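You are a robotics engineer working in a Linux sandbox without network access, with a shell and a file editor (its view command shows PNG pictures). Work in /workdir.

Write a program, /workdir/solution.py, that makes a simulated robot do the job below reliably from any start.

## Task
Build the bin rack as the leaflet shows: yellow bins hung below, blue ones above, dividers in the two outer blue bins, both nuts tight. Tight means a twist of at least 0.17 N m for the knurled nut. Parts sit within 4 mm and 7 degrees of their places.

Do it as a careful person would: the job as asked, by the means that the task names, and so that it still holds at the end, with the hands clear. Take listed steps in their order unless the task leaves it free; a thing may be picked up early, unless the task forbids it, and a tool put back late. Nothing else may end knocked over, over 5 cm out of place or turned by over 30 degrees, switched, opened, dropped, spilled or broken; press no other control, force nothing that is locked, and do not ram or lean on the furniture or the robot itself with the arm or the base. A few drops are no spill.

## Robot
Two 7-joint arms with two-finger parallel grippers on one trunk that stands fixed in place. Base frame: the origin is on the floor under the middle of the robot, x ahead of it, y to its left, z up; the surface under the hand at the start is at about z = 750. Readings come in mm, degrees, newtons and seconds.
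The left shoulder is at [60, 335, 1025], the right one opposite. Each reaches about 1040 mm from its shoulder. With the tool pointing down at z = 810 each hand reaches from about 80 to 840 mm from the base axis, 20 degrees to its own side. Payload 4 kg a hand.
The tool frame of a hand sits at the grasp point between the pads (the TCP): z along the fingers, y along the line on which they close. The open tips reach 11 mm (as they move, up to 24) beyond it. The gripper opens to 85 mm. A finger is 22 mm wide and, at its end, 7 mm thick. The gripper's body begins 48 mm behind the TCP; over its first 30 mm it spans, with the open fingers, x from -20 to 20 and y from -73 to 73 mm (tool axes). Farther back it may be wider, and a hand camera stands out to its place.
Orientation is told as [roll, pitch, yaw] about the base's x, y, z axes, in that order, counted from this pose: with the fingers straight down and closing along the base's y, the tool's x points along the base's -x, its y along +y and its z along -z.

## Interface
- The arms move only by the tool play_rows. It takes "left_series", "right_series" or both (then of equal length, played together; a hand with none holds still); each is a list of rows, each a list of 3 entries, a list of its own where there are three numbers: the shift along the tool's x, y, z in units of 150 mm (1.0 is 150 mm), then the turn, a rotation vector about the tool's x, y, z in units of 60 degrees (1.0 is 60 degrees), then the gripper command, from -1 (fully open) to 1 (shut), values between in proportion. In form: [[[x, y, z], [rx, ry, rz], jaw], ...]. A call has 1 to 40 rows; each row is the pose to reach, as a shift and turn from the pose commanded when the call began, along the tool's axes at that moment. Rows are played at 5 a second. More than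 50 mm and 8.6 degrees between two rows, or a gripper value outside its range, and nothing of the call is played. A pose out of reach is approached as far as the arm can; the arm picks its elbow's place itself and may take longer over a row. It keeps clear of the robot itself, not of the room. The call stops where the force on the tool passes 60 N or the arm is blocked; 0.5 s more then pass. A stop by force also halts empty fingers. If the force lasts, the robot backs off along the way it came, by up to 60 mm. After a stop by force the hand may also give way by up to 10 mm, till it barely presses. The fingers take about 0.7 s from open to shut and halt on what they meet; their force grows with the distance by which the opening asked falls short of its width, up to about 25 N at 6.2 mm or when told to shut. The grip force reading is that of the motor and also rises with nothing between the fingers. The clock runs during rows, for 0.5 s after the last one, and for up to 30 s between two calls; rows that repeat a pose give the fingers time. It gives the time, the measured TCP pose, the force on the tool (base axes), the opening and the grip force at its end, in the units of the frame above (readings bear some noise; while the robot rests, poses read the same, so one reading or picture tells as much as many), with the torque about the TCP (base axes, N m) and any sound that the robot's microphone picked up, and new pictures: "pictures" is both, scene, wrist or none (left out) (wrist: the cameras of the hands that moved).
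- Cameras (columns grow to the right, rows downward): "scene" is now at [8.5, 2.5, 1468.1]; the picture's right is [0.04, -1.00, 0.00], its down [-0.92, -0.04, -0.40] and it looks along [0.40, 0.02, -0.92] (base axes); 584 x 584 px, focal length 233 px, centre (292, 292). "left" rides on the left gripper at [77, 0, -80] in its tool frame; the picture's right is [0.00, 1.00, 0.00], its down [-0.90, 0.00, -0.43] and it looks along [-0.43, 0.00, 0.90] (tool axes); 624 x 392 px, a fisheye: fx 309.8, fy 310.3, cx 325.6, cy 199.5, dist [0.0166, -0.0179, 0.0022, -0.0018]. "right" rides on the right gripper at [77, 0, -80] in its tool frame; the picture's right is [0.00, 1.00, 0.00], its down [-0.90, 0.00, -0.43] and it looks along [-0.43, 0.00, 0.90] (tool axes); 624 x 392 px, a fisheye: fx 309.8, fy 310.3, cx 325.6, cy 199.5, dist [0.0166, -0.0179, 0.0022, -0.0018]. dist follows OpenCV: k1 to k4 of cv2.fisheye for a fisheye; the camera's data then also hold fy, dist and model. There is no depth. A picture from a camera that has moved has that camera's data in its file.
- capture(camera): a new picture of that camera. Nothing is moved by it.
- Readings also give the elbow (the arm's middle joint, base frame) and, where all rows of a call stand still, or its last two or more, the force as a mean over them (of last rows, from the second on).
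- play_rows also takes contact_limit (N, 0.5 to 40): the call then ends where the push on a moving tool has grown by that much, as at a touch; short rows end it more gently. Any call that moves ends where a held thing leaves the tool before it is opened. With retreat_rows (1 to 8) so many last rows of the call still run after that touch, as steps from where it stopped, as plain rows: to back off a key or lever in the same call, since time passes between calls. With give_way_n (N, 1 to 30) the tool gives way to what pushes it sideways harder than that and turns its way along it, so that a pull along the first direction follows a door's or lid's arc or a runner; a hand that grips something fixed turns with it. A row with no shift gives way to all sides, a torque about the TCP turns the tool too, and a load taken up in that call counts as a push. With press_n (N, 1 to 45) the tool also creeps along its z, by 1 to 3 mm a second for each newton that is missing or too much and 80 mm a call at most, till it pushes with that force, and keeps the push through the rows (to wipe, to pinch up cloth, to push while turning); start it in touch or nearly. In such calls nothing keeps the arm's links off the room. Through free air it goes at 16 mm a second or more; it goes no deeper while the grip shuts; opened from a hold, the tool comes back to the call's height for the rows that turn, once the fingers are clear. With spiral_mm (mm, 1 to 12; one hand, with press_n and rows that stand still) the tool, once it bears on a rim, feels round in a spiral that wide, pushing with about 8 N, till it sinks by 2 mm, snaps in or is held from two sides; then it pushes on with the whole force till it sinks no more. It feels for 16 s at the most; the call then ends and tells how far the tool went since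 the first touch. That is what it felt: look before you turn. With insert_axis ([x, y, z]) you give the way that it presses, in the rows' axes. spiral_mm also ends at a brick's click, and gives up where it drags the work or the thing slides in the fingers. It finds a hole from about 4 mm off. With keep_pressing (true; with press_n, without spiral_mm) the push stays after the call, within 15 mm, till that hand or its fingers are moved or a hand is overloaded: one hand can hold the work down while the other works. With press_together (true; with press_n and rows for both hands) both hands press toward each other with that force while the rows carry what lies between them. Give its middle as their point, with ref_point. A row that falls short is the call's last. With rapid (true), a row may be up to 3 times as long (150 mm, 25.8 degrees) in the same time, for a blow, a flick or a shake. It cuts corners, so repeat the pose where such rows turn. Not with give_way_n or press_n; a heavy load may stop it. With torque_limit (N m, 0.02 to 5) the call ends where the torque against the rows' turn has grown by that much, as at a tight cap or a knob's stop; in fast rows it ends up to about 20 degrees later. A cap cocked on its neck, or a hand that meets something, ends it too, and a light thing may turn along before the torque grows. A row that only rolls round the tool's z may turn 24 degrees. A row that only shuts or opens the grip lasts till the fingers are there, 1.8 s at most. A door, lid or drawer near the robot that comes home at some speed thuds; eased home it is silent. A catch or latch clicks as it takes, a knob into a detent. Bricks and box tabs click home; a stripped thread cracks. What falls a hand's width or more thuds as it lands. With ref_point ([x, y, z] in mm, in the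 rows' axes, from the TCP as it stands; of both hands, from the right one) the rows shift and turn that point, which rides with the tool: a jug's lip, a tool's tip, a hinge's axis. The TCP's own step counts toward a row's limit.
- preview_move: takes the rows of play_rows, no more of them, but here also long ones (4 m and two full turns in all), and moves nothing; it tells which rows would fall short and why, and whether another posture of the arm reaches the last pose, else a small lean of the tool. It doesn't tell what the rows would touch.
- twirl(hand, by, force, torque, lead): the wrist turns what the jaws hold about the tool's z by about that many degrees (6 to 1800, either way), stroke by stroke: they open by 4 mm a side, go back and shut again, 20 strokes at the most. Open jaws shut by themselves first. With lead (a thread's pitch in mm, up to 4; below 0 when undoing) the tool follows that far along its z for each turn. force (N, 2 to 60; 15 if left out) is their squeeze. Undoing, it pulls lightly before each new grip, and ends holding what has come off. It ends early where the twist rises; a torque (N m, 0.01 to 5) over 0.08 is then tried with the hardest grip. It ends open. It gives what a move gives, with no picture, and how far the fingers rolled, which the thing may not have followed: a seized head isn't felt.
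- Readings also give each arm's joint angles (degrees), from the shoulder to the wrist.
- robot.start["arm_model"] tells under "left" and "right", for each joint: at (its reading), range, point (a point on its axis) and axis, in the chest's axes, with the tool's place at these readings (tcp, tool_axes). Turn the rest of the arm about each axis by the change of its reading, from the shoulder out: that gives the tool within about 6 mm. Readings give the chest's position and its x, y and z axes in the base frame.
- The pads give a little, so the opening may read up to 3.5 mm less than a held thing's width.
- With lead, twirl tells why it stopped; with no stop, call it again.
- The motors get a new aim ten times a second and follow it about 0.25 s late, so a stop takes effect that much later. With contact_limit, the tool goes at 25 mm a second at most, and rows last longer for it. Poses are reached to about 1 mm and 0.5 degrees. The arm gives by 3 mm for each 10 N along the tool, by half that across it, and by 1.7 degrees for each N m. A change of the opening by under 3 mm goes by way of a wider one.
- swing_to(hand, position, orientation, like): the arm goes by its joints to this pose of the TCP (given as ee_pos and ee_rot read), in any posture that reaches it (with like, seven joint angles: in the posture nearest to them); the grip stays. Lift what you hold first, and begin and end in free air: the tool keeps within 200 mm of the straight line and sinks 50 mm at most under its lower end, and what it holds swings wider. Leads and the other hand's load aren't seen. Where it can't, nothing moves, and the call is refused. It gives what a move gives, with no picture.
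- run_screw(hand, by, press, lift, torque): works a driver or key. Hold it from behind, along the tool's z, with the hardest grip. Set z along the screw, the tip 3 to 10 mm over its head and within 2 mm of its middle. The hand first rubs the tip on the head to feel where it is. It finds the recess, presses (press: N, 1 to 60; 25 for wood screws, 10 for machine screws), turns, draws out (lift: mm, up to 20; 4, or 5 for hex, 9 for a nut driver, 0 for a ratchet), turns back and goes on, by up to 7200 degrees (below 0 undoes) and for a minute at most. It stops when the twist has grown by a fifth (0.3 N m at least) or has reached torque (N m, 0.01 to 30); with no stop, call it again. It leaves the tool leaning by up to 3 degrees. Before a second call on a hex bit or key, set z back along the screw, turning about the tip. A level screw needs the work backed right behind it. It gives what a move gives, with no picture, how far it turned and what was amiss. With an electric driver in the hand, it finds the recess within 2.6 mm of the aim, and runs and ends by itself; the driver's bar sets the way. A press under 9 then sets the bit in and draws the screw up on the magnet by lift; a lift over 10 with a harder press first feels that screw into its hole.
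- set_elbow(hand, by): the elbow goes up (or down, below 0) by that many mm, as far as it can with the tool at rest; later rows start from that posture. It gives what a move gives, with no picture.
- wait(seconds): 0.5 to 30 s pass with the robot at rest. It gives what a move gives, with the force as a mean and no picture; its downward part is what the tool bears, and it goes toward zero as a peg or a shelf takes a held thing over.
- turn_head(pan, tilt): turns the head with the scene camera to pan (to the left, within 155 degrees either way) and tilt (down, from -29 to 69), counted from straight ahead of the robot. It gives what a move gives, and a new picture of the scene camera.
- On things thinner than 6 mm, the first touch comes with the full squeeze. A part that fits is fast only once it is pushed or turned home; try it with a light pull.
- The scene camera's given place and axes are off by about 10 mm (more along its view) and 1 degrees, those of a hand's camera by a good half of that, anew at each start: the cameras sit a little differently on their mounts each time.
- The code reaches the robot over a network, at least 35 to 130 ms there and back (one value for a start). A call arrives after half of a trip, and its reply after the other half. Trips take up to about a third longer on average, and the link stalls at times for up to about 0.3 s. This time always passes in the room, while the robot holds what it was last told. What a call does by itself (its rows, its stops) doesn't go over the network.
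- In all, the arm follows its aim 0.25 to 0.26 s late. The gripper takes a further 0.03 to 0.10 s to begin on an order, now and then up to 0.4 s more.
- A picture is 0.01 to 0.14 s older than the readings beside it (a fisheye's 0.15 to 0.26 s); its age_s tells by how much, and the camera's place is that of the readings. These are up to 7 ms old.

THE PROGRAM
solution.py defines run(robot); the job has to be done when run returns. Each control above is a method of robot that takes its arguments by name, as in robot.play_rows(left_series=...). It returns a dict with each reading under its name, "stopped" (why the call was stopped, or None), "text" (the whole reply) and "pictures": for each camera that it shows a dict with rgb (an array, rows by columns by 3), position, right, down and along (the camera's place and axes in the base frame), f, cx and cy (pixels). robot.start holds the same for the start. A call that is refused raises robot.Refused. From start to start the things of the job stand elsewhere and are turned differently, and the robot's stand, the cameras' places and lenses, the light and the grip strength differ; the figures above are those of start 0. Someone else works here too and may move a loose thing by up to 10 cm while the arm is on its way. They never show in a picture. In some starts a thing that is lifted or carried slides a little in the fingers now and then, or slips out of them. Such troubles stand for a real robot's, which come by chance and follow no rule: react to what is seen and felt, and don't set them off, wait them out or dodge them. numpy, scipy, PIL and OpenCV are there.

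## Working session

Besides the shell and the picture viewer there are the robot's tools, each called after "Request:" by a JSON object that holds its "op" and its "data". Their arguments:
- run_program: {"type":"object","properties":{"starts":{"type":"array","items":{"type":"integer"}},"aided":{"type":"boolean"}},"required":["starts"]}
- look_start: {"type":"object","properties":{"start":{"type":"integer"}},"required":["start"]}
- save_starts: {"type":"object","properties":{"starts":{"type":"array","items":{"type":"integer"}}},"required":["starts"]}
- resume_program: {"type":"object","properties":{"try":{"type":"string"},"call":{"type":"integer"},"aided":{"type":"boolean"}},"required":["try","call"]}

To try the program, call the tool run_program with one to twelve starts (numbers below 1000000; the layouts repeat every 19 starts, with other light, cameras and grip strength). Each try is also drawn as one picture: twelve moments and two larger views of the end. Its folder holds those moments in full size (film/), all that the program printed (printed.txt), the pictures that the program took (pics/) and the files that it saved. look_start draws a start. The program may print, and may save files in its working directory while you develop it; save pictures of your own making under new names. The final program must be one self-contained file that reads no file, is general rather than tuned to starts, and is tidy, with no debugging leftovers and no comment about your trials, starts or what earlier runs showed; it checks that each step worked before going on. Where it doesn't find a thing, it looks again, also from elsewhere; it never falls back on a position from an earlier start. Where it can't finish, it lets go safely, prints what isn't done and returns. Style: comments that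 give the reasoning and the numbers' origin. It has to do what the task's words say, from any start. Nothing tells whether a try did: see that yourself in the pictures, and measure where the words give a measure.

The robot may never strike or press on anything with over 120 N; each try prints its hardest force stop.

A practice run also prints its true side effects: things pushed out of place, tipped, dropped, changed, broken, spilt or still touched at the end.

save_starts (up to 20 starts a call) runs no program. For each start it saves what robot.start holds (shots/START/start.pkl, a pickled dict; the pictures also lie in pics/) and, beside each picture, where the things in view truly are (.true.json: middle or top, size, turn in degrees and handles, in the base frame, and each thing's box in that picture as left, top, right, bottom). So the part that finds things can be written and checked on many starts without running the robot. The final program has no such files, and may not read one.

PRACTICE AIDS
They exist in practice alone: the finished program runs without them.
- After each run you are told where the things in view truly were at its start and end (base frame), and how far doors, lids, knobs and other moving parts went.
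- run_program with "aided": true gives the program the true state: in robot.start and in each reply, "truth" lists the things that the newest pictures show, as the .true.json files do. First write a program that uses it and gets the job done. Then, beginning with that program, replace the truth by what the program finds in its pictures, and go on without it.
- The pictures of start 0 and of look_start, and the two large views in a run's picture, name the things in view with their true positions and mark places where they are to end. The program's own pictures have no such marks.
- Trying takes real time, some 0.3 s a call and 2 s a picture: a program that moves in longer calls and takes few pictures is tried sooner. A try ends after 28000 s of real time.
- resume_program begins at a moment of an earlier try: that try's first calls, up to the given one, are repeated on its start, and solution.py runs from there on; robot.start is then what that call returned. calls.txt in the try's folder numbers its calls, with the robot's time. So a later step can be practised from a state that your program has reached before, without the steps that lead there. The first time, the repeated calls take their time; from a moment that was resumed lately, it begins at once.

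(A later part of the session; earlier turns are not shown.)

```bash
cd /workdir; cat src/p90_job.py src/p94_work.py src/p96_nut.py
```

```text
# ----------------------------------------------------------------------------
# The leaflet
# ----------------------------------------------------------------------------
RAIL_TOP, STACK_TOP = 35.8, 145.5
THREAD = 9.0  # a nut slides over the stud's plain tip and comes to rest this far above its seat
FLAT = ("rail", "sign", "divider")
HOVER = 26.0  # a part waits this far over its entry, in case it has slid down in the fingers


class Place:
    """Where a part belongs: its pose on the part in another place, or with no carrier on the table.

    entry: how far above its seat the part first meets its carrier.
    """

    def __init__(self, kind, colour, carrier, offset, entry):
        self.kind, self.colour, self.carrier, self.entry = kind, colour or COLOURS[kind], carrier, entry
        self.offset, self.part, self.tight = offset, None, False
        self.rise = entry + HOVER
        self.lead = np.array([0, -8.0 if kind == "bin" else 0.0, self.rise])  # a bin's wall has to pass the rail's top

    @property
    def pose(self):
        return (self.carrier.part or self.carrier).pose @ self.offset if self.carrier else self.offset

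    def suits(self, part):
        return (part.kind, part.colour) == (self.kind, self.colour) and not part.placed

    def miss(self, part):
        """How far a part is off this place: (mm at its middle, degrees)."""
        middle = pose(part.shape.middle)
        return min((gap(self.pose @ middle, part.pose @ S @ middle) for S in SYMMETRIES[self.kind]),
                   key=lambda miss: miss[1])

    def book(self, part):
        part.placed, self.part = True, part
        if part.kind != "bin":  # the others are guided more closely than they can be measured
            part.pose = self.pose

    def __str__(self):
        return f"{self.colour} bin" if self.kind == "bin" else self.kind


def slot(bin_place):
    return Place("divider", None, bin_place, pose([0, SLOT_Y, BIN_WALL]), 37)


def leaflet(foot):
    """The leaflet's steps in their order, each a list of places."""
    base = Place("foot", None, None, foot.pose, 0)
    base.book(foot)

    def on_posts(kind, xs, z):
        return [Place(kind, None, base, pose([x, 0, z]), POST_TOP - z) for x in xs]

    def on_rail(colour, rail):
        return [Place("bin", colour, rail, pose([x, -HOOK_Y, RAIL_TOP - HOOK_Z]), 11) for x in NOTCHES]

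    # Collar, rail, sleeve, rail and sign are stacked: 20 + 36 + 36 + 36 + 17.5 mm.
    lower, upper, posts = on_posts("rail", [0], 20), on_posts("rail", [0], 92), (-POST_X, POST_X)
    blue = on_rail("blue", upper[0])
    return [lower, on_rail("yellow", lower[0]), on_posts("sleeve", posts, 56), upper, blue,
            [slot(blue[0]), slot(blue[-1])], on_posts("sign", [0], 128), on_posts("nut", posts, STACK_TOP + THREAD)]


# ----------------------------------------------------------------------------
# Moving about
# ----------------------------------------------------------------------------
def parking(hand):
    return pose([400, SIDE[hand.name] * 520, 1080], tool_axes(SIDE[hand.name] * 40))


class Mover:
    """Leads the hands through free air."""

    def __init__(self, robot):
        self.rig, self.world = Rig(robot), World()
        self.steps = []

    def note(self, *words):
        pass

    def path_to(self, hand, goal):
        """Rows to goal that are clear of the room and that the arm can follow, or None."""
        vias = self.world.route(hand, goal)
        if vias:
            speed = 30 if hand.load else 42
            legs = [(a, b) for a, b in zip([hand.aim] + vias, vias) if max(gap(a, b)) > 0.01]
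            path = [T for a, b in legs for T in hand.way(a, b, speed)] or [goal]
            if hand.can_follow(path):
                return path
        return None

    def follow(self, hand, path, picture=False):
        stop = "no free way" if path is None else hand.play(path, rest=2, picture=picture)
        if stop:
            raise Setback(stop)

    def travel(self, hand, goal, picture=False):
        path = self.path_to(hand, goal)
        if not path:
            self.note("DETOUR", hand.name)
            if not self.rig.other(hand).load:
                self.park(self.rig.other(hand))
            self.park(hand)
            path = self.path_to(hand, goal)
        self.follow(hand, path, picture)

    def park(self, hand):
        """To the hand's own side, high over the table, where the arm can also be set straight."""
        goal = parking(hand)
        path = self.path_to(hand, goal) if max(gap(hand.aim, goal)) > 30 else []
        if path is None:  # rows cannot get there from this posture, but from high up the joints can
            high = shifted(hand.aim, max(0.0, 1060 - hand.aim[2, 3]) * UP)
            hand.play(hand.way(hand.aim, high, 25))
            if hand.tool[2, 3] < 990:
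                raise Setback("no free way")
        elif path:
            self.follow(hand, path)
        if path is None or hand.astray:
            self.rig.call("swing_to", hand=hand.name, position=goal[:3, 3].tolist(),
                          orientation=[0, 0, SIDE[hand.name] * 40],
                          like=joint_angles(hand.name, goal[None])[0][0].tolist())
            hand.lose_aim()

    def lift(self, hand, picture=False):
        """Straight up till the load is clear, of the posts too if it sits on them."""
        part = hand.load
        height = next((h for h in range(55, 190, 15)
                       if self.world.room(part.shape, shifted(part.pose, h * UP), [part]) > 8), 55)
        return hand.play(hand.way(hand.aim, shifted(hand.aim, height * UP), 10), rest=2, picture=picture)

    def draw_back(self, hand):
        """Along the fingers to where the camera shows what they have left."""
        goal = backed(hand.aim, STANDOFF)
        stop = hand.play(hand.way(hand.aim, goal, 15), rest=2, picture=True)
        if stop and "left the tool" in stop:  # a part that leans on a pad still counts as held
            stop = hand.play(hand.way(hand.aim, goal, 15), rest=2, picture=True)
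        return stop


# ----------------------------------------------------------------------------
# Handling the parts
# ----------------------------------------------------------------------------
class Worker(Looker):
    """Takes parts, brings them to the rack and seats them."""

    def sight(self, hand, part, views):
        """Refits a part that a hand is coming to take, from the table or from the other hand."""
        giver = self.rig.other(hand)
        if giver.load is part:
            if len(views) == 1:
                self.measure_grip(giver, views[0])
            self.refit(part, views, spread=(2.5, 2.5, 2.5, 1.5, 1.5, 1.5))
        elif len(views) == 1:
            self.relocate(part, views)
        else:
            self.refit(part, views, spread=(2, 2, 1, 0.5, 0.5, 1.5))
        # The newest view is judged alone: the part may have been moved since the one before.
        if fit(part, views[-1:], self.world.parts, np.zeros(6), (1.0,)) < LEAST_SCORE[part.kind]:
            raise Setback(f"the {part} is not where it was", part)

    def grip(self, hand, part, grasp, symmetry):
        """Closes in on a part with two looks and shuts the fingers on it."""
        self.world.failed.append((hand, grasp))
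        hand.order, hand.grasp, hand.tries = grasp.wide, grasp, 0
        held, views = symmetry @ grasp.pose, []
        self.travel(hand, backed(part.pose @ held, STANDOFF), picture=True)
        views.append(hand.view())
        self.sight(hand, part, views)
        if hand.play(line(hand.aim, backed(part.pose @ held, 32), 8), rest=2, picture=True, contact_limit=6):
            raise Setback(f"the fingers met something above the {part}", part)
        views.append(hand.view())
        self.sight(hand, part, views)
        goal = part.pose @ held
        stop = hand.play([backed(goal, 32), *line(backed(goal, 32), goal, 3)], rest=1, contact_limit=5)
        self.note("down", stop, hand)
        tips = apply(goal, gripper_shape(round(grasp.width)).corners)[:, 2].min()
        if tips < min(apply(part.pose, part.shape.corners)[:, 2].min(), GROUNDS[1]) + 1.5:
            # Nearer to the table than a picture can tell: touch it, then allow for the tips' swing.
            swing = tip_depth(grasp.width) - tip_depth(grasp.wide)
            if not stop:
                hand.play(line(hand.aim, shifted(goal, -(swing + 4) * UP), 0.7), contact_limit=2.5)
            hand.play([shifted(hand.tool, swing * UP)], rest=1)
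        elif stop:
            raise Setback(f"the fingers met something at the {part}", part)
        hand.set_opening(0, rest=1)
        self.note("shut", hand.opening, grasp.width, hand)
        if not hand.holds or hand.opening > grasp.width + 2.5:
            raise Setback(f"the grip on the {part} reads {hand.opening} mm", part)
        # The pads have centred the part and turned it flat to them.
        slip = inverse(hand.tool) @ part.pose @ held
        hand.grip = pose(slip[:3, 3] * [1, 0, 1], turn(y=turn_vector(slip)[1])) @ inverse(grasp.pose)
        hand.load, part.pose = part, hand.tool @ hand.grip

    def take(self, part, move):
        hand = move.hand
        self.park(self.rig.other(hand))
        if hand.astray:
            self.park(hand)
        self.grip(hand, part, move.grasp, inverse(part.pose) @ move.at)
        stop = self.lift(hand, picture=True)
        if stop:
            raise Setback(stop)
        if part.kind not in FLAT:
            self.measure_grip(hand, hand.view())

    def release(self, hand):
        """Opens a little and draws back; gives the view from there."""
        part, hand.load = hand.load, None
        hand.set_opening(hand.grasp.loose, rest=1)
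        stop = self.draw_back(hand)
        if stop:
            raise Setback(stop, part)
        return hand.view()

    def hand_over(self, errand):
        giver, taker = errand.take.hand, errand.put.hand
        self.note("HANDOVER", giver.name, errand.meetings[0][:3, 3], errand.meetings[0][:3, 2])
        self.park(taker)
        self.follow(giver, next(filter(None, (self.path_to(giver, T) for T in errand.meetings)), None))
        self.grip(taker, errand.part, errand.put.grasp, errand.symmetry)
        self.release(giver)
        self.park(giver)

    def bring(self, hand, place, to):
        """Carries the part to just over its place; gives the hand that then watches it, if any."""
        hand.grip = hand.grip @ inverse(inverse(place.pose) @ to)
        hand.load.pose = hand.tool @ hand.grip

        def tool_at(height):
            return place.pose @ pose(height * UP) @ inverse(hand.grip)

        self.travel(hand, place.pose @ pose(place.lead) @ inverse(hand.grip), picture=True)
        view = hand.view()
        if place.kind not in FLAT:
            self.measure_grip(hand, view)
        if not place.carrier:
            return None
        if self.check_rack([view], (2, 2, 0.7, 0, 0, 0.4)) < RACK_SCORE - 0.05 and not self.rack_sure:
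            raise Setback("the rack is not where it was", self.rack[0])
        if place.kind == "divider":
            self.refit(place.carrier.part, [view], spread=(1, 1, 0.7, 1, 1, 0.5))
        hand.raise_elbow()
        if place.kind not in FLAT:
            return None
        return self.post_watcher(hand, [hand.aim, tool_at(place.rise / 2), tool_at(0), backed(tool_at(0), STANDOFF)])

    def seat(self, hand, place, watcher):
        part = hand.load
        seating = Seating(hand, place.pose, lambda: self.observe(hand, watcher), self.note)
        if watcher:
            seating.observe()
        seating.move(place.entry + 8, 4)
        seating.observe()
        seating.weigh()
        seating.move(place.entry + 2, 2)
        seating.feel(max(place.entry - (21 if place.kind != "divider" else 10), 3.5))
        seating.slide(3.5)
        seating.land()
        views = [self.release(hand)] + ([self.side_view(watcher)] if watcher else [])
        if not self.sits(place, part, views):
            raise Setback(f"the {part} does not sit in its place", part)

    def stand(self, hand, place):
        """Down onto the table, or a board on it, by touch."""
        part, seating = hand.load, Seating(hand, place.pose, None, self.note)
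        seating.weigh()
        seating.move(-4, 2, contact_limit=3)
        seating.land()
        self.refit(part, [self.release(hand)], spread=(2, 2, 2, 2, 2, 2))

    def deliver(self, errand):
        """Does the rest of an errand whose part is in the hand."""
        if errand.meetings:
            self.hand_over(errand)
        hand, place = errand.put.hand, errand.place
        watcher = self.bring(hand, place, errand.put.to)
        self.note("BROUGHT", hand, place, watcher)
        if place.carrier:
            self.seat(hand, place, watcher)
        else:
            self.stand(hand, place)


# ----------------------------------------------------------------------------
# Tightening the nuts
# ----------------------------------------------------------------------------
PITCH = 1.25  # the studs are M8
TIGHT = 0.26  # N m: the task's 0.17 and three times the scatter of a torque reading
TWIRL_OPENING = 38  # twirl opens the fingers about this far between strokes


class Tightener(Worker):
    """Runs a nut down its stud with twirl, whose grip is harder than that of rows."""

    def twirl_stance(self, nut):
        """A hand and its pose from the nut, as upright as the reach allows and free to roll all round."""
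        gripper, spot = gripper_shape(TWIRL_OPENING), nut.pose[:3, 3]
        hands = sorted(self.rig.hands, key=lambda hand: -SIDE[hand.name] * spot[1])
        for angle, hand in itertools.product(range(0, 25, 2), hands):
            outward = np.degrees(np.arctan2(*(spot - shoulder(hand.name))[1::-1]))
            # The tips reach past the knurled rim, less far where a lean brings one near the sign.
            hold = pose(spot + 15 * UP, tool_axes(outward, -angle)) @ pose((9 - angle / 4 - tip_depth(24)) * Z)
            tools = np.array([hold @ pose(rotation=turn(z=roll)) for roll in range(0, 360, 15)])
            margins = np.minimum(*(reach_margin(hand.name, shifted(tools, h * UP)) for h in (-THREAD, 35)))
            choice = tools[(margins > 9) & (np.abs(joint_angles(hand.name, tools)[0][:, 6]) < 100)]
            if len(choice) and min(self.world.room(gripper, shifted(T, NUT_HEIGHT * UP), [nut]) for T in tools) > 3:
                # The more the camera looks from the side, the better it tells the nut's height.
                return hand, shifted(min(choice, key=lambda T: round(T[2, 0], 2)), -spot)
        raise Setback("no hand can turn the nut")

    def measure_nut(self, place, view):
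        """The nut's place goes down the stud with it."""
        nut = place.part
        before = nut.pose = place.pose
        score = fit(nut, [view], self.world.parts, (2, 2, 0.7, 0, 0, 0))
        self.note("NUT", nut, before, [view], score)
        if score < LEAST_SCORE["nut"]:
            raise Setback("the nut does not show on its stud", nut)
        place.offset[2, 3] += nut.pose[2, 3] - place.pose[2, 3]

    def tighten(self, place):
        nut = place.part
        nut.pose = place.pose
        hand, hold = self.twirl_stance(nut)
        self.note("STANCE", hand.name, hold[:3, 2], hold[:3, 0])
        self.park(self.rig.other(hand))
        hand.order = TWIRL_OPENING
        self.travel(hand, shifted(hold, nut.pose[:3, 3] + 35 * UP), picture=True)
        self.measure_nut(place, hand.view())
        # Leaning pads creep up the nut, so they are set anew after two strokes.
        share, tight = 900 if hold[2, 2] < -0.998 else 300, False
        for _ in range(20):
            if hand.play(line(hand.aim, shifted(hold, nut.pose[:3, 3]), 4), rest=1, contact_limit=6):
                raise Setback("the fingers met something at the nut", nut)
            reply = self.rig.call("twirl", hand=hand.name, by=share, force=15, torque=TIGHT, lead=PITCH)
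            hand.lose_aim()
            if hand.opening < 30:
                hand.set_opening(TWIRL_OPENING)
            self.follow(hand, hand.way(hand.aim, shifted(hold, nut.pose[:3, 3] + 3 * UP)), picture=True)
            place.offset[2, 3] -= PITCH * reply["fingers rolled"] / 360
            self.measure_nut(place, hand.view())
            # Tight is a nut that a freshly set hand cannot turn on with that twist.
            tight = "torque asked for" in reply["text"] and abs(reply["fingers rolled"]) < 45
            if tight:
                break
        self.follow(hand, hand.way(hand.aim, shifted(hand.aim, 35 * UP), 15))
        left = place.offset[2, 3] - STACK_TOP
        self.note("NUT END", tight, left)
        if not tight or left > 4:
            raise Setback(f"the nut stands {left:.0f} mm over its seat" if tight else "the nut does not tighten", nut)
        place.tight = True
        place.book(nut)
```

```bash
cd /workdir; cat src/p92_look.py src/p85_seat.py
```

```text
# ----------------------------------------------------------------------------
# Looking: the survey of the table and closer looks
# ----------------------------------------------------------------------------
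# Where the left camera looks on the table (x, y), from which height, with which yaw, pitch and
# opening; the right one mirrors it.  Many yaws and openings, as these views also calibrate it.
SURVEY = [(480, 250, 1110, 15, 5, 85), (640, 300, 1090, 25, -10, 60), (560, 60, 1100, 90, 22, 85),
          (560, 280, 1110, 90, 10, 35), (560, 480, 1110, 90, 5, 10), (720, 420, 1100, 180, 22, 85),
          (460, 380, 1100, 180, 5, 60), (660, 150, 1090, 180, 18, 35), (560, 540, 1110, 265, 15, 10),
          (560, 200, 1100, 265, 5, 85)]
TABLE = ((590, -70), (340, 690))  # middle and half size of the part of the table that the arms reach
RACK_SCORE = 0.42  # the rack in its place has half its edges or more borne out, elsewhere a third


def viewpoint(spot, height, R):
    """The tool's pose at which the camera sees a spot from that height, above the fingers in its picture."""
    ray = R @ turn(y=-11) @ UP
    eye = spot + ray * (height - spot[2]) / ray[2]
    return pose(eye - R @ MOUNT[:3, 3], R)


class Looker(Mover):
    """Keeps the world's model true to what the cameras show."""

    def __init__(self, robot):
        super().__init__(robot)
        self.looks = 0  # each new look is taken from somewhat elsewhere
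        self.rack_sure = False  # it was searched for, and found, since the last part went on

    @property
    def rack(self):
        """The foot and all that is on it."""
        return [part for part in self.world.parts if part.placed]

    def open_places(self):
        """The empty places of the first step that has any."""
        return next(filter(None, ([place for place in step if not place.part] for step in self.steps)), [])

    def missing(self):
        """How many parts of each (kind, colour) the leaflet needs beyond the known ones."""
        wanted = collections.Counter((place.kind, place.colour) for step in self.steps for place in step)
        return wanted - collections.Counter((part.kind, part.colour) for part in self.world.parts)

    def tour(self):
        """Views of the whole table, by both hands at once."""
        views, (back, out) = [], [(0, 0), (50, 60), (-10, 110), (80, 20)][self.looks % 4]
        self.looks += 1
        for x, y, height, yaw, pitch, opening in SURVEY:
            paths = {}
            for hand in self.rig.hands:
                side = SIDE[hand.name]
                hand.order = opening
                goal = viewpoint(np.array([x - back, side * (y + out), 770]), height, tool_axes(side * yaw, pitch))
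                paths[hand] = hand.way(hand.aim, goal, 42)
            if self.rig.play(paths, rest=3, picture=True):
                views += [hand.look() for hand in self.rig.hands]
            else:
                views += [hand.view() for hand in self.rig.hands]
        return views

    def circle(self, spot):
        """Near views of a spot from up to six sides, by the hand on its side of the table."""
        hand, views = self.rig.left if spot[1] > 0 else self.rig.right, []
        self.park(self.rig.other(hand))
        hand.order = 85
        self.looks += 1
        for yaw in SIDE[hand.name] * (np.arange(-20, 300, 55) + 18 * (self.looks % 3)):
            tools = np.array([viewpoint(np.r_[spot[:2], 770], height, tool_axes(yaw, pitch, roll))
                              for height in (1000, 1050, 1100) for pitch, roll in
                              ((0, 0), (15, 0), (-15, 0), (10, 20), (10, -20), (30, 0), (-30, 0))])
            tools = [T for T in tools[reach_margin(hand.name, tools) > 12]
                     if self.world.room(gripper_shape(85), T) > 25]
            path = next(filter(None, (self.path_to(hand, T) for T in tools[:3])), None)
            if path:
                self.follow(hand, path, picture=True)
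                views.append(hand.view())
        return views

    def survey(self):
        """Calibrates the hand cameras and finds the kit."""
        views, pairs = self.tour(), []
        own = {hand: [view for view in views if view.hand is hand] for hand in self.rig.hands}
        for hand in self.rig.hands:
            hand.mount = find_mount(own[hand])
            for view in own[hand]:
                view.set_mount(hand.mount)
            matches = matched_rays(own[hand])
            if not matches:
                raise Setback("the pictures show too little")
            hand.mount = level_mount(hand.mount, own[hand], matches)
            pairs += matches
        search, parts = Search(views, *TABLE), []
        for kind, colour, count in KIT:
            parts += search.find(kind, colour, count, parts)
        if not parts or parts[0].kind != "foot":
            raise Setback("the rack's foot is not in sight")
        for hand in self.rig.hands:
            hand.mount = calibrate(hand.mount, own[hand], [Part(p.kind, p.pose, p.colour) for p in parts])
        for part in parts:
            self.refit(part, search.nearest_views(part), parts)
        self.world.clutter = search.clutter(pairs, parts)
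        self.world.grid, self.world.bare = search.grid, search.bareness()
        self.world.parts = [piece for part in parts for piece in pieces(part)]
        self.steps = leaflet(parts[0])

    def look_again(self, near, everywhere):
        """First closely around a spot, then, while anything is missing, over the whole table."""
        views = self.circle(near)
        found = views and self.update(Search(views, near[:2], (230, 230)), near, 170)
        if everywhere or not found:
            for hand in self.rig.hands:
                self.park(hand)
            search = Search(views + self.tour(), *TABLE)
            self.update(search, near, np.inf)
            self.world.bare = search.bareness()

    def update(self, search, near, radius):
        """Checks what lies around a spot and looks there for all that is missing; says if all is found."""
        parts, foot = self.world.parts, self.rack[0]
        rack_found = foot.shape.distance(apply(inverse(foot.pose), near[None]))[0] > radius or self.find_rack(search)
        for part in [p for p in parts if not p.placed and p.kind != "holder"]:
            if np.linalg.norm((part.middle - near)[:2]) < radius:
                views = search.nearest_views(part)
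                score = self.relocate(part, views) * colour_agreement(part, views, parts)
                self.note("check", str(part), part.pose[:3, 3], score)
                if score < LEAST_SCORE[part.kind]:
                    parts.remove(part)
        for place in next((step for step in self.steps if not all(p.part for p in step)), []) if rack_found else []:
            if place.part and place.kind != "nut" and self.faulty(place, search):
                parts.remove(place.part)
                place.part = None
            if not place.part and self.missing()[place.kind, place.colour]:
                self.look_on(place, search)
        if self.missing()["divider", COLOURS["divider"]]:
            self.find_dividers(search)
        for (kind, colour), count in self.missing().items():
            for part in search.find(kind, colour, count, parts):
                self.note("found", part, part.pose, search.nearest_views(part)[::-1], part.score)
                parts.append(part)
        return rack_found and not self.missing()

    def find_rack(self, search):
        """Fits the rack where it was, or else wherever its plate shows."""
        def fit_at(T):
            move = T @ inverse(foot.pose)
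            for part in self.rack:
                part.pose = move @ part.pose
            return self.check_rack(search.nearest_views(foot)[:4], (4, 4, 1, 0, 0, 1.5)), foot.pose

        foot = self.rack[0]
        before, middle = foot.pose, pose(foot.shape.middle)
        best = fit_at(before)
        if best[0] < RACK_SCORE + 0.06:
            starts = [T @ middle @ pose(rotation=turn(z=yaw)) @ inverse(middle)
                      for _, T in search.candidates("foot", foot.colour, turn(), 4) for yaw in (0, 180)]
            best = max([best] + [fit_at(shifted(T, (before[2, 3] - T[2, 3]) * UP)) for T in starts],
                       key=lambda entry: entry[0])
        self.rack_sure = fit_at(best[1] if best[0] > RACK_SCORE else before)[0] > RACK_SCORE
        return self.rack_sure

    def find_dividers(self, search):
        """In the holder's slots and the hung bins', where their edges are too faint for a search."""
        parts = self.world.parts
        slots = [p.pose @ pose([0, y, 0]) for p in parts if p.kind == "holder" for y in HOLDER_SLOTS]
        slots += [slot(place).pose for place in self.steps[4] if place.part]
        for part in [Part("divider", T) for T in slots]:
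            if (self.missing()[part.kind, part.colour] and not any(overlap(part, other) for other in parts)
                    and self.relocate(part, search.nearest_views(part)[:3]) > LEAST_SCORE[part.kind]):
                parts.append(part)
        if self.missing()["divider", COLOURS["divider"]] == 2:  # the holder may have been moved with both
            others = [part for part in parts if part.kind != "holder"]
            for pair in search.find("full holder", None, 1, others):
                parts[:] = others + pieces(pair)

    def look_on(self, place, search):
        """Looks for a part in its place, or caught on the way down to it."""
        part = Part(place.kind, place.pose, place.colour)
        views = search.nearest_views(part)[:4]
        if self.sits(place, part, views):
            place.book(part)
            self.world.parts.append(part)
            return
        tries = []
        for height in np.arange(2, place.entry + 4, 5):
            part.pose = shifted(place.pose, height * UP)
            score = fit(part, views, self.world.parts, (3, 3, 3, 4, 4, 3), (4, 3, 2, 1.4, 1, 0.7))
            tries.append((score * colour_agreement(part, views, self.world.parts), part.pose))
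        score, part.pose = max(tries, key=lambda entry: entry[0])
        self.note("on rack", part, place.pose, views, score)
        if score > LEAST_SCORE[part.kind] + 0.05 and not any(overlap(part, p, 4) for p in self.world.parts if not p.placed):
            self.world.parts.append(part)

    def sits(self, place, part, views):
        """Whether the views show the part in the place, well within the task's 4 mm and 7 degrees."""
        part.pose = place.pose
        score = self.refit(part, views, spread=(2, 2, 2, 2, 2, 1))
        score *= colour_agreement(part, views, self.world.parts)
        distance, angle = place.miss(part)
        self.note("OFF", score, np.r_[(inverse(place.pose) @ part.pose)[:3, 3], turn_vector(inverse(place.pose) @ part.pose)])
        return score > LEAST_SCORE[part.kind] and distance < 3 and angle < 5.5

    def faulty(self, place, search):
        """Whether a part that was placed is now plainly gone or off; one that is mostly hidden gets the benefit."""
        part, before = place.part, place.part.pose
        score = fit(part, search.nearest_views(part), self.world.parts, (1.5, 1.5, 1.5, 1.5, 1.5, 1))
        distance, angle = place.miss(part)
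        self.note("review", str(part), score, part.seen, distance, angle)
        part.pose = before
        return part.seen > part.shape.lengths.sum() / 8 and (score < 0.33 or distance > 4 or angle > 7)

    def refit(self, part, views, blockers=None, spread=(3, 3, 1.0, 0.5, 0.5, 2), riders=()):
        before = part.pose
        spread = np.array(spread, float)
        if part.kind in ROUND and abs(part.pose[2, 2]) > 0.9:
            spread[5] = 0
        if part.kind == "foot":
            spread[3:5] = 0
            part.pose = pose(part.pose[:3, 3], turn(z=heading(part.pose)))
        blockers = self.world.parts if blockers is None else blockers
        score = fit(part, views, blockers, spread, riders=riders)
        self.note("refit", part, before, views, score)
        return score

    def relocate(self, part, views):
        """Refits from several starts across the picture, since a thin part can lock onto a slot or a shadow."""
        before, tries = part.pose, []
        across = before[:3, 1] if part.kind in FLAT and lean(before) < 45 else views[0].tool[:3, 1]
        for side in (0, -2.5, 2.5, -5, 5):
            part.pose = shifted(before, side * across)
            tries.append((fit(part, views, self.world.parts, (3, 3, 1, 0.5, 0.5, 1)), part.pose))
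        part.pose = max(tries, key=lambda entry: entry[0])[1]
        return self.refit(part, views)

    def check_rack(self, views, spread):
        return self.refit(self.rack[0], views, spread=spread, riders=self.rack[1:])

    def measure_grip(self, hand, view):
        """Finds how the part sits in the fingers: as it did, or slid down between them."""
        part, tool = hand.load, hand.tool
        before, tries = tool @ hand.grip, []
        down = unit(np.cross(tool[:3, 1], np.cross(tool[:3, 1], UP)) + 1e-3 * tool[:3, 2])
        frame = pose(tool[:3, 3], np.c_[np.cross(tool[:3, 1], down), tool[:3, 1], down])
        # Of a round part the fingers leave too little to see to tell its turn, and nothing turns it.
        spread = (0.4, 0, 3, 0, 0, 0) if part.kind in ROUND else (3, 0, 3, 0, 4, 0)
        for slide in (0, -4, 4, 8, 12, 16, 20, 24):
            part.pose = shifted(before, slide * down)
            score = fit(part, [view], self.world.parts, spread, (5, 3.5, 2.5, 2, 1.4, 1, 0.7, 0.7, 0.7), frame=frame)
            # Chance bears out a third of any outline; a move has to be clearly better than none.
            evidence = part.seen * (score - 0.33) * (0.8 if gap(part.pose, before)[0] > 3 else 1)
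            tries.append((evidence, score, part.seen, part.pose))
        evidence, score, part.seen, part.pose = max(tries, key=lambda entry: entry[0])
        self.note("grip", part, before, [view], score)
        if evidence < 3:
            part.pose = before
        hand.grip = inverse(tool) @ part.pose

    def post_watcher(self, hand, holds):
        """Puts the free hand where its camera sees the held part from the side, if there is such a place."""
        watcher = self.rig.other(hand)
        ranges = ((270, 0), (330, 0.5)) if hand.load.kind in LONG else ((195, 0), (250, 0.7))
        options = [(cost + extra, T) for distance, extra in ranges
                   for cost, T in self.world.lookouts(watcher, holds, distance)]
        watcher.order = 10
        for cost, T in sorted(options, key=lambda pair: pair[0])[:8]:
            path = self.path_to(watcher, T)
            if path:
                self.follow(watcher, path)
                self.note("lookout", cost, T[:3, 3], T[:3, 2])
                if hand.can_follow(holds):
                    return watcher
        self.note("NO LOOKOUT")
        self.park(watcher)
        return None

    def side_view(self, watcher):
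        """A picture by the watching hand, moved to where it shows the rack as the working hand found it."""
        view = watcher.look()
        poses = [part.pose for part in self.rack]
        self.check_rack([view], (3, 3, 3, 0, 0, 0.4))
        view.set_mount(inverse(view.tool) @ poses[0] @ inverse(self.rack[0].pose) @ view.camera)
        for part, T in zip(self.rack, poses):
            part.pose = T
        return view

    def observe(self, hand, watcher):
        if watcher:
            self.measure_grip(hand, self.side_view(watcher))
        elif hand.load.kind not in FLAT:
            self.measure_grip(hand, hand.look())


# ----------------------------------------------------------------------------
# Feeling a held part down into its seat
# ----------------------------------------------------------------------------
LONG = ("rail", "sign")


def search_path(round_):
    """Sideways offsets about a mm apart: a spiral, or for a slot first to and fro across it."""
    turns = np.linspace(0, 3.5, 300)
    path = 1.3 * turns[:, None] * np.c_[np.cos(2 * np.pi * turns), np.sin(2 * np.pi * turns)]
    if not round_:
        across = np.interp(np.linspace(0, 4, 200), range(5), [0, 2, -3, 4, 0])
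        path = np.vstack([np.c_[0 * across, across], path[70:] * [0.8, 1]])
    run = np.r_[0, np.cumsum(np.linalg.norm(np.diff(path, axis=0), axis=1))]
    return path[np.searchsorted(run, np.arange(1.0, run[-1], 1.0))]


class Seating:
    """The clearances are finer than the arm's steps, so the part goes down in short legs.

    After each the steady load is read (a call's own contact stop also trips on harmless clicks).
    Heights count from the seat; the shift is x, y and yaw in the seat's frame.
    """

    def __init__(self, hand, seat, observe, note):
        self.hand, self.seat, self.observe, self.note = hand, seat, observe, note
        self.kind = hand.load.kind
        self.shift, self.idle = np.zeros(3), np.zeros(6)

    @property
    def height(self):
        return (self.hand.aim @ self.hand.grip)[2, 3] - self.seat[2, 3]

    def move(self, height, step, **options):
        x, y, yaw = self.shift
        goal = self.seat @ pose([x, y, height], turn(z=yaw)) @ inverse(self.hand.grip)
        stop = self.hand.play(line(self.hand.aim, goal, step), rest=3, **options)
        if stop and "as was asked" not in stop:
            raise Setback(stop)
        self.note("leg", height, self.shift, stop, np.round(self.load()[:3], 1), self.load()[3:], np.round(self.bearing(), 1))

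    def weigh(self):
        """Notes the load in free air, which all later readings are counted from."""
        readings = []
        for _ in range(3):  # one reading of the torque scatters by 0.025 N m
            self.hand.rig.call("wait", seconds=0.5)
            readings.append(self.hand.wrench)
        self.idle = np.mean(readings, axis=0)

    def load(self):
        """Force (N) and torque (N m) on the part, about its origin, in the seat's axes."""
        force, moment = (self.hand.wrench - self.idle).reshape(2, 3)
        moment = moment + np.cross(self.hand.tool[:3, 3] - self.hand.load.pose[:3, 3], force) / 1000
        return np.r_[force @ self.seat[:3, :3], moment @ self.seat[:3, :3]]

    def bearing(self):
        """How hard each end is held up, as a share of the least push that counts.

        A long part turns between the pads at 0.17 N m, so one end never bears much over 1 N.
        """
        load = self.load()
        if self.kind in LONG:
            return (load[2] / 2 + np.array([1, -1]) * load[4] * 500 / POST_X) / 0.7
        return np.full(2, load[2] / 2.2)

    def give_way(self):
        """Follows a sideways push; hand and grip together yield about 0.3 mm a newton."""
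        load = self.load()
        step = np.r_[0.3 * load[:2] * (np.abs(load[:2]) > 1.2), 0.0]
        if self.kind in LONG and abs(load[5]) > 0.06:
            step[2] = 2.5 * load[5]
        self.shift += np.clip(step, [-1, -1, -0.4], [1, 1, 0.4])
        return step.any()

    def search(self, end):
        """Slides the end that is held up about, still pressing, till it sinks."""
        centre, height = self.shift.copy(), self.height
        for x, y in search_path(self.kind in ROUND):
            if self.kind in LONG:  # turn about the other end, which may be on its post already
                self.shift = centre + [x, y / 2, (2 * end - 1) * np.degrees(y / 2 / POST_X)]
            else:
                self.shift = centre + [x, y, 0]
            self.move(height, 0.6)
            if self.bearing()[end] < 0.7:
                return
            if np.linalg.norm(self.load()[:2]) > 7:  # held from the side: in, but wedged
                self.give_way()
                return
        raise Setback(f"the {self.hand.load} does not go in")

    def feel(self, bottom):
        """Down to a height, past whatever the part catches on."""
        for _ in range(60):
            if self.bearing().max() > 1:
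                if self.give_way():
                    self.move(self.height, 0.6)
                if self.bearing().max() > 1:
                    self.search(int(np.argmax(self.bearing())))
                    self.observe()
            if self.height < bottom + 0.5:
                return
            self.give_way()
            self.move(max(self.height - 1.5, bottom), 0.8)
        raise Setback(f"the {self.hand.load} keeps catching")

    def slide(self, bottom):
        """Down along the posts or slots, where only friction and wedging can hold it up."""
        for _ in range(30):
            if self.height < bottom + 0.5:
                return
            if self.load()[2] > 5 or (self.kind in LONG and abs(self.load()[4]) > 0.1):
                self.give_way()
                self.move(self.height + 2, 1)
                self.observe()
            self.give_way()
            self.move(max(self.height - 15, bottom), 4, contact_limit=10)
        raise Setback(f"the {self.hand.load} is wedged")

    def land(self):
        """The last few mm, till the seat bears the part."""
        while self.load()[2] < 2.5:
            if self.height < -7:
                raise Setback(f"nothing bears the {self.hand.load}")
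            self.give_way()
            self.move(self.height - 1.2, 0.8)
```

```bash
cd /workdir; cat src/p98_job.py dev/m8.py dev/d_base.py dev/lib.py dev/brief.sh dev/mk.sh
```

```text
# ----------------------------------------------------------------------------
# The job
# ----------------------------------------------------------------------------
PATIENCE = 9  # setbacks in a row after which the job is given up


class Job(Tightener):
    """Decides what to do next; after a setback it backs off, looks again and plans anew."""

    def __init__(self, robot):
        super().__init__(robot)
        self.setback, self.setbacks = None, 0  # the last one, till it is dealt with, and how many in a row

    def holds(self, part):
        return list(itertools.product(self.rig.hands, GRASPS[part.kind]))

    def stations(self, part):
        """Places where a part can stand for a while: a divider in a free blue bin, the others on the table."""
        if part.kind == "divider":
            places = [slot(place) for place in self.steps[4][1:3]]
            return [p for p in places if not any(overlap(Part("divider", p.pose), other) for other in self.world.parts)]
        return (Place(part.kind, part.colour, None, T, 9) for T in itertools.islice(self.world.bare_spots(part), 30))

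    def to_station(self, holds, part, source, goal=None, later=None):
        """An errand to a station from which one hand will get to the goal, in the world as it is later."""
        later, tried = later or self.world, []
        stations = (s for s in self.stations(part) if not goal or later.direct(self.holds(part), part, s.pose, goal))
        for station in stations:
            errand = self.world.direct(holds, part, source, station)
            if errand:
                return errand
            tried.append(station)
        takes = self.world.moves(holds, part, source, None)
        return next(filter(None, (self.world.relay(takes, part, station) for station in tried[:3])), None)

    def roundabout(self, holds, part, source, place):
        """An errand for a part that no single hold brings to its place."""
        takes = self.world.moves(holds, part, source, None)
        # Big parts pass easily from hand to hand; small ones are better stood down on the way.
        ways = [lambda: self.world.relay(takes, part, place), lambda: self.to_station(holds, part, source, place)]
        if not takes:
            return None
        if part.kind not in LONG and lean(part.pose) < 20:
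            ways.reverse()
        return ways[0]() or ways[1]()

    def rescue(self, part):
        """An errand that fetches a part out early if the growing rack would wall it in, or None."""
        own = max(i for i, step in enumerate(self.steps) if step[0].suits(part))
        before = [place for step in self.steps[:own] for place in step if not place.part]
        later, holds = copy.copy(self.world), self.holds(part)
        later.parts = [p for p in self.world.parts if p is part or not any(place.suits(p) for place in before)]
        later.parts += [Part(place.kind, place.pose, place.colour, placed=True) for place in before]
        if before and not later.can_take(holds, part) and self.world.can_take(holds, part):
            return self.to_station(holds, part, part.pose, self.steps[own][0], later)
        return None

    def choose(self):
        """The next errand: the cheapest one of the cheapest way to share the parts among the places."""
        for part in self.world.parts:
            if not part.placed and part.kind not in ("holder", "divider") and (errand := self.rescue(part)):
                return errand
        places = self.open_places()
        parts = [part for part in self.world.parts if places[0].suits(part)]
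        if not parts:
            raise Setback(f"no {places[0]} is in sight")
        errands = [[self.world.direct(self.holds(p), p, p.pose, place) for p in parts] for place in places]
        costs = np.array([[errand.cost if errand else 30.0 for errand in row] for row in errands])
        pairs = sorted(zip(*linear_sum_assignment(costs)), key=lambda pair: costs[pair])
        for i, j in pairs:
            errand = errands[i][j] or self.roundabout(self.holds(parts[j]), parts[j], parts[j].pose, places[i])
            if errand:
                return errand
        raise Setback(f"no hand can bring the {places[0]} to its place")

    def go_on_with(self, hand, retry):
        """An errand for the part in a hand, as it now sits there: to its place once more, or else aside."""
        part, grasp = hand.load, copy.copy(hand.grasp)
        grasp.pose = inverse(hand.grip)
        holds, places = [(hand, grasp)], self.open_places()
        hand.tries += 1
        if retry and hand.tries < 3:
            errands = [errand for place in places if (errand := self.world.direct(holds, part, None, place))]
            errand = min(errands, key=lambda e: e.cost) if errands else self.roundabout(holds, part, None, places[0])
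            if errand:
                return errand
        return self.to_station(holds, part, None)

    def carry_out(self, errand):
        self.note("PLAN", errand)
        if not errand.take.hand.load:
            self.take(errand.part, errand.take)
        self.deliver(errand)
        if errand.place in self.open_places():
            errand.place.book(errand.part)
            self.progress()

    def progress(self):
        self.setbacks, self.rack_sure = 0, False
        self.world.failed.clear()

    def let_go(self, hand):
        """The last resort: lowers the load where it is till something bears it."""
        part = hand.load
        height = apply(part.pose, part.shape.corners)[:, 2].min() - TABLE_Z
        hand.play(line(hand.aim, shifted(hand.aim, -(height + 5) * UP), 4), contact_limit=4)
        self.release(hand)

    def back_off(self):
        """Takes the hands out of whatever they were doing."""
        for hand in self.rig.hands:
            if not hand.load and self.world.room(hand.body.shape, hand.tool) < 15:
                hand.set_opening(max(hand.order, hand.grasp.wide if hand.grasp else 0))
                self.draw_back(hand)
        for hand in self.rig.hands:
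            if hand.load and self.world.room(hand.load.shape, hand.load.pose, [hand.load]) < 8:
                self.lift(hand)

    def forget(self, part):
        for place in itertools.chain(*self.steps):
            if place.part is part:
                place.part = None
        if part in self.world.parts:
            self.world.parts.remove(part)

    def recover(self):
        """Frees the hands, then looks for what has gone astray."""
        foot, astray = self.rack[0], self.setback.part
        if astray and astray not in [foot] + [hand.load for hand in self.rig.hands]:
            self.forget(astray)
        self.back_off()
        for hand in self.rig.hands:
            if hand.load:
                part, errand = hand.load, self.go_on_with(hand, retry=astray is not foot)
                if not errand:
                    self.let_go(hand)
                    raise Setback(f"there is no room to stand the {part} down", part)
                self.carry_out(errand)
                if part.placed:
                    return
                astray = foot
        self.look_again((astray or foot).middle, everywhere=not astray)

    def work(self):
        """Does the next thing."""
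        loose = [place for step in self.steps[-1:] for place in step if place.part and not place.tight]
        if not self.steps:
            self.survey()
        elif self.setback:
            self.recover()
        elif loose:
            self.tighten(loose[0])
            self.progress()
        else:
            self.carry_out(self.choose())
        self.setback = None

    def undone(self):
        if not self.steps:
            return ["the whole rack"]
        places = [place for step in self.steps for place in step]
        return ([f"placing a {place}" for place in places if not place.part]
                + ["tightening a nut" for place in self.steps[-1] if not place.tight])

    def build(self):
        while self.undone() and self.setbacks < PATIENCE:
            self.note("STEP")
            try:
                self.work()
            except Setback as setback:
                print(f"Setback: {setback}.")
                self.setback, self.setbacks = setback, self.setbacks + 1
                self.note("SETBACK", setback)

    def finish(self):
        """Lets go, looks the rack over and parks the hands; gives what is not done."""
        faults = []
        try:
            self.back_off()
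            for hand in self.rig.hands:
                if hand.load:
                    self.let_go(hand)
            if not self.undone():
                middle = self.rack[0].middle
                search = Search(self.circle(middle), middle[:2], (230, 230))
                if search.views and self.find_rack(search):
                    faults = [f"a {place} is off its place" for step in self.steps for place in step
                              if self.faulty(place, search)]
            for hand in self.rig.hands:
                self.park(hand)
        except Setback as setback:
            print(f"Setback: {setback}.")
        return self.undone() + faults


def run(robot):
    job = Job(robot)
    job.build()
    undone = job.finish()
    print("Not done: " + "; ".join(undone) + "." if undone else "The rack is built and both nuts are tight.")
def run(robot):
    if STATE: job, x = thaw(robot)
    else: job, x = Job(robot), {}
    if 'hand' in x:
        try:
            part, place = x['hand'].load, x['place']
            job.seat(x['hand'], place, x['watcher']) if place.carrier else job.stand(x['hand'], place)
            if place in job.open_places(): place.book(part); job.progress()
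            job.setback = None
        except Setback as s: job.setback = s; job.note('SETBACK', s)
    job.build()
    undone = job.finish()
    print("Not done: " + "; ".join(undone) + "." if undone else "The rack is built and both nuts are tight.")


# ---------------- development only ----------------
import re, pickle, base64, time, zlib, copyreg, os
np.set_printoptions(precision=2, suppress=True, linewidth=200)
LOG = open('dev.txt', 'w')
def vec(A, B):
    D = inverse(A) @ B
    return np.r_[D[:3, 3], turn_vector(D)]
def overlay(v, parts, blockers, z=2):
    im = cv2.resize((255 * (v.rgb[..., ::-1] / 255.) ** 0.7).astype('u1'), None, fx=z, fy=z, interpolation=cv2.INTER_CUBIC)
    for p in parts:
        s = Sight.of_part(v, p, blockers)
        if len(s.points) < 2: continue
        s.equations(p.pose, 0.8)
        for u, w in zip(v.project(apply(p.pose, s.points)), s.support):
            cv2.circle(im, tuple(np.round(((u + .5) * z - .5) * 16).astype(int)), 13, (0, 255, 0) if w > 0.25 else (0, 0, 255), -1, cv2.LINE_AA, 4)
    return im
CALLS = [0]; SHOT = [0]
_call = Rig.call
def call(self, control, **a):
    CALLS[0] += 1
    r = _call(self, control, **a)
    if control not in ('play_rows', 'wait', 'preview_move') or 'short' in r['text'] or (r['stopped'] and 'as was asked' not in r['stopped']) or any(k in a for k in ('press_n', 'torque_limit')):
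        print(f'  #{CALLS[0]} {control}', {k: v for k, v in a.items() if 'series' not in k}, '|', ' / '.join(l for l in r['text'].split('\n') if not l.startswith(('left_', 'right_', 'time_s', 'chest', 'head')) and 'joints allow' not in l)[:400], file=LOG, flush=True)
    return r
Rig.call = call
def tag(m): return f"{m.hand.name[0].upper()}{m.grasp.width:.0f}/{np.degrees(np.arccos(-m.grasp.pose[2,2])):.0f}"
def describe(job, e):
    t = f"{e.part} {e.part.middle.astype(int)} {tag(e.take)}" + (f">{tag(e.put)}" if e.meetings else '')
    if e.place not in job.open_places(): t += f"->STATION{e.place.pose[:3,3].astype(int)}"
    return t + f"={e.cost:.1f}"
def note(self, what, *w):
    if what == 'STEP': return snap(self)
    if what == 'BROUGHT': return snap(self, hand=w[0], place=w[1], watcher=w[2])
    if what == 'PLAN': w = [describe(self, w[0])]
    out = [f'#{CALLS[0]} t{self.rig.reading["time_s"]:.0f}', what]
    if what == 'leg' and max(w[-1]) < 1 and max(abs(w[3])) < 2.5 and not w[2]: out[0] = '~' + out[0]
    if what in ('down', 'lifted', 'open') and not (what != 'open' and w[0]) or not self.steps: out[0] = '~' + out[0]
    if w and isinstance(w[0], Part) and len(w) == 4:
        p, before, views, score = w
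        out += [str(p), np.round(p.pose[:3, 3], 1), 'd', vec(before, p.pose), '%.2f' % score, 'seen %.0f' % getattr(p, 'seen', -1)]
        if self.steps:
            SHOT[0] += 1; out.append(f'o{SHOT[0]:03d}')
            ps = [p] if p.kind != 'foot' else [q for q in self.world.parts if q.placed]
            pickle.dump(dict(views=[(v.hand.name, v.tool, v.camera, v.opening, int(v.rgb.sum())) for v in views], bodies=[(h.tool, round(h.opening)) for h in self.rig.hands], grasp=[h.grasp and h.grasp.pose for h in self.rig.hands], part=(p.kind, p.pose, p.colour), before=before,
                             parts=[(q.kind, q.pose, q.colour, q.placed) for q in self.world.parts if q is not p]), open(f'o{SHOT[0]:03d}.pkl', 'wb'))
            cv2.imwrite(f'o{SHOT[0]:03d}.jpg', overlay(views[-1], ps, self.world.parts), [1, 85])
    else:
        for x in w:
            if isinstance(x, Hand): out += ['e', np.round(vec(x.aim, x.tool), 1), 'F', np.round(x.read('force') @ x.tool[:3, :3], 1), 'M', x.read('moment') @ x.tool[:3, :3], 'w', x.opening]
            elif isinstance(x, str) and 'stopped in row' in x: out.append('STOP' + x[14:18] + ('touch' if 'as was asked' in x else x[30:80]))
            elif isinstance(x, float): out.append('%.2f' % x)
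            else: out.append(x)
    print(re.sub(r'\[ ', '[', re.sub(' +', ' ', ' '.join(map(str, out)))), file=LOG, flush=True)
Mover.note = note
class P(pickle.Pickler):
    def reducer_override(self, o):
        if isinstance(o, Shape):
            for k, v in SHAPES.items():
                if v is o: return _shape, (k,)
        return NotImplemented
    def persistent_id(self, o):
        if isinstance(o, type) and o.__name__ in ('Job', 'Rig', 'Hand', 'World', 'Part', 'Place', 'Grasp', 'Errand', 'Move', 'Setback', 'Grid'): return o.__name__
        if o is _shape: return '_shape'
def _shape(k): return SHAPES[k]
class U(pickle.Unpickler):
    def persistent_load(self, n): return globals()[n]
def snap(job, **extra):
    import io
    rig = job.rig; keep = rig.robot, rig.reading; rig.robot = rig.reading = None
    b = io.BytesIO(); P(b).dump((job, extra, CALLS[0])); rig.robot, rig.reading = keep
    open(f'state{CALLS[0]:04d}.bin', 'wb').write(zlib.compress(b.getvalue()))
    print(f'SNAP {CALLS[0]}', file=LOG, flush=True)
def thaw(robot, blob=None):
    import io
    job, extra, CALLS[0] = U(io.BytesIO(zlib.decompress(blob or base64.b64decode(STATE)))).load()
    job.rig.robot, job.rig.reading = robot, robot.start
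    return job, extra
import pickle,sys,time,glob,json
for f in sorted(glob.glob('/workdir/src/p[0-9]*.py')): exec(compile(open(f).read(),f,'exec'))
np.set_printoptions(precision=2,suppress=True,linewidth=170)
NM={'small bin':'bin','bin rail':'rail','header sign':'sign','rack foot':'foot','spacer sleeve':'sleeve','bin divider':'divider'}
def truth(s):
    out=[]
    for o in json.load(open(f'/workdir/shots/{s%19}/pics/000_scene.true.json'))['things']:
        k=NM[o['name']]; T=pose([*o['centre'][:2],o['centre'][2]-o['size'][2]/2],turn(z=o['yaw']))
        if k=='foot': T=T@pose([0,40,0])
        p=Part(k,T); p.tilt=o['tilt']; out.append(p)
    return out
def survey(s):
    S=pickle.load(open(f'/workdir/surv/{s}.pkl','rb'))
    V={h:[View(r['pictures'][h],r[h+'_gripper_width']) for r in S] for h in('left','right')}
    for h in V:
        for v in V[h]: v.hand=h
    return V
def tile(ims,n,path='/workdir/tmp/a.png'):
    ims=[i if i.ndim==3 else np.dstack([i]*3) for i in ims]
    H=max(i.shape[0] for i in ims);W=max(i.shape[1] for i in ims)
    ims=[np.pad(i,((0,H-i.shape[0]),(0,W-i.shape[1]),(0,0))) for i in ims]
    while len(ims)%n: ims.append(ims[0]*0)
    cv2.imwrite(path,np.vstack([np.hstack(ims[i:i+n]) for i in range(0,len(ims),n)]))
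def overlay(v,parts,z=2,pads=True,gamma=0.7,crop=None,blockers=None):
    im=cv2.resize((255*(v.rgb[...,::-1]/255.)**gamma).astype('u1'),None,fx=z,fy=z,interpolation=cv2.INTER_CUBIC)
    for T,s in [(p.pose,Sight.of_part(v,p,blockers or parts)) for p in parts]+([(v.tool,Sight.of_pads(v))] if pads else []):
        if len(s.points)<2: continue
        s.equations(T,0.8)
        for u,w in zip(v.project(apply(T,s.points)),s.support): cv2.circle(im,tuple(np.round(((u+.5)*z-.5)*16).astype(int)),13,(0,255,0) if w>0.25 else (0,0,255),-1,cv2.LINE_AA,4)
    if crop is not None: im=im[max(0,int(crop[1]*z)):int(crop[3]*z),max(0,int(crop[0]*z)):int(crop[2]*z)]
    return im
def md(m): d=inverse(MOUNT)@m; return np.r_[d[:3,3],turn_vector(d)]
import io,zlib,os
def _shape(k): return SHAPES[k]
class _U(pickle.Unpickler):
    def persistent_load(self, n): return globals()[n]
def state(run, call):
    d=sorted(glob.glob(f'/workdir/runs/{run}*'))[-1] if '/' not in run else run
    return _U(io.BytesIO(zlib.decompress(open(f'{d}/state{call:04d}.bin','rb').read()))).load()[:2]
def pic(path, opening, mount):
    j=json.load(open(path+'.json')); j['rgb']=cv2.imread(path+'.png')[...,::-1]
    return View(j,opening,mount)
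_PICS={}
def load_obs(d,n):
    if '/' not in d: d=sorted(glob.glob(f'/workdir/runs/{d}*'))[-1]
    o=pickle.load(open(f'{d}/{n}.pkl','rb'))
    if d not in _PICS:
        fs=sorted(glob.glob(f'{d}/pics/*t.json'),key=lambda f:int(f.split('/')[-1].split('_')[0])); _PICS[d]=[(f[:-5],json.load(open(f))) for f in fs]
    views=[]
    for name,tool,camera,opening,*key in o['views']:
        eye=apply(tool,MOUNT[:3,3])
        c=[f for f,j in _PICS[d] if f.endswith(name) and np.linalg.norm(eye-j['position'])<0.06]
        vs=[pic(f,opening,inverse(tool)@camera) for f in c]
        if key: vs=[v for v in vs if int(v.rgb.sum())==key[0]]
        v=vs[0]; v.hand=name; views.append(v)
    o['views']=views; k,T,c=o['part']; o['part']=Part(k,T,c)
    ps=[]
    for k,T,c,pl in o['parts']: p=Part(k,T,c); p.placed=pl; ps.append(p)
    o['parts']=ps
    if 'bodies' in o: o['bodies']=[Part('hand',T,shape=gripper_shape(w)) for T,w in o['bodies']]
    return o
#!/bin/bash
# one line per part for each run matching the prefix
for d in /workdir/runs/${1}*; do echo "== $d $(tail -1 $d/calls.txt)"; grep -E 'PLAN|OFF|SETBACK|DETOUR|NO LOOK|found|stopped|short|NUT|HAND' $d/dev.txt | sed -E 's/^~//; s/ t[0-9]+ / /; s/PLAN //' | cut -c1-${2:-110} | awk '/OFF/{sub(/^#[0-9]+ /,""); printf " => %s\n",$0; o=0; next} {if(o)printf "\n"; printf "%s",$0; o=1} END{if(o)printf "\n"}'; tail -2 $d/printed.txt | cut -c1-200; done
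#!/bin/bash
# usage: mk.sh main.py [state.bin] -> src/p*.py + dev base + main (+ embedded state) into solution.py
cd /workdir; cat $(LC_ALL=C ls src/p[0-9]*.py) dev/d_base.py $1 > solution.py
if [ -n "$2" ]; then echo "STATE = '$(base64 -w0 $2)'" >> solution.py; else echo "STATE = None" >> solution.py; fi
python -m py_compile solution.py && wc -l solution.py
```

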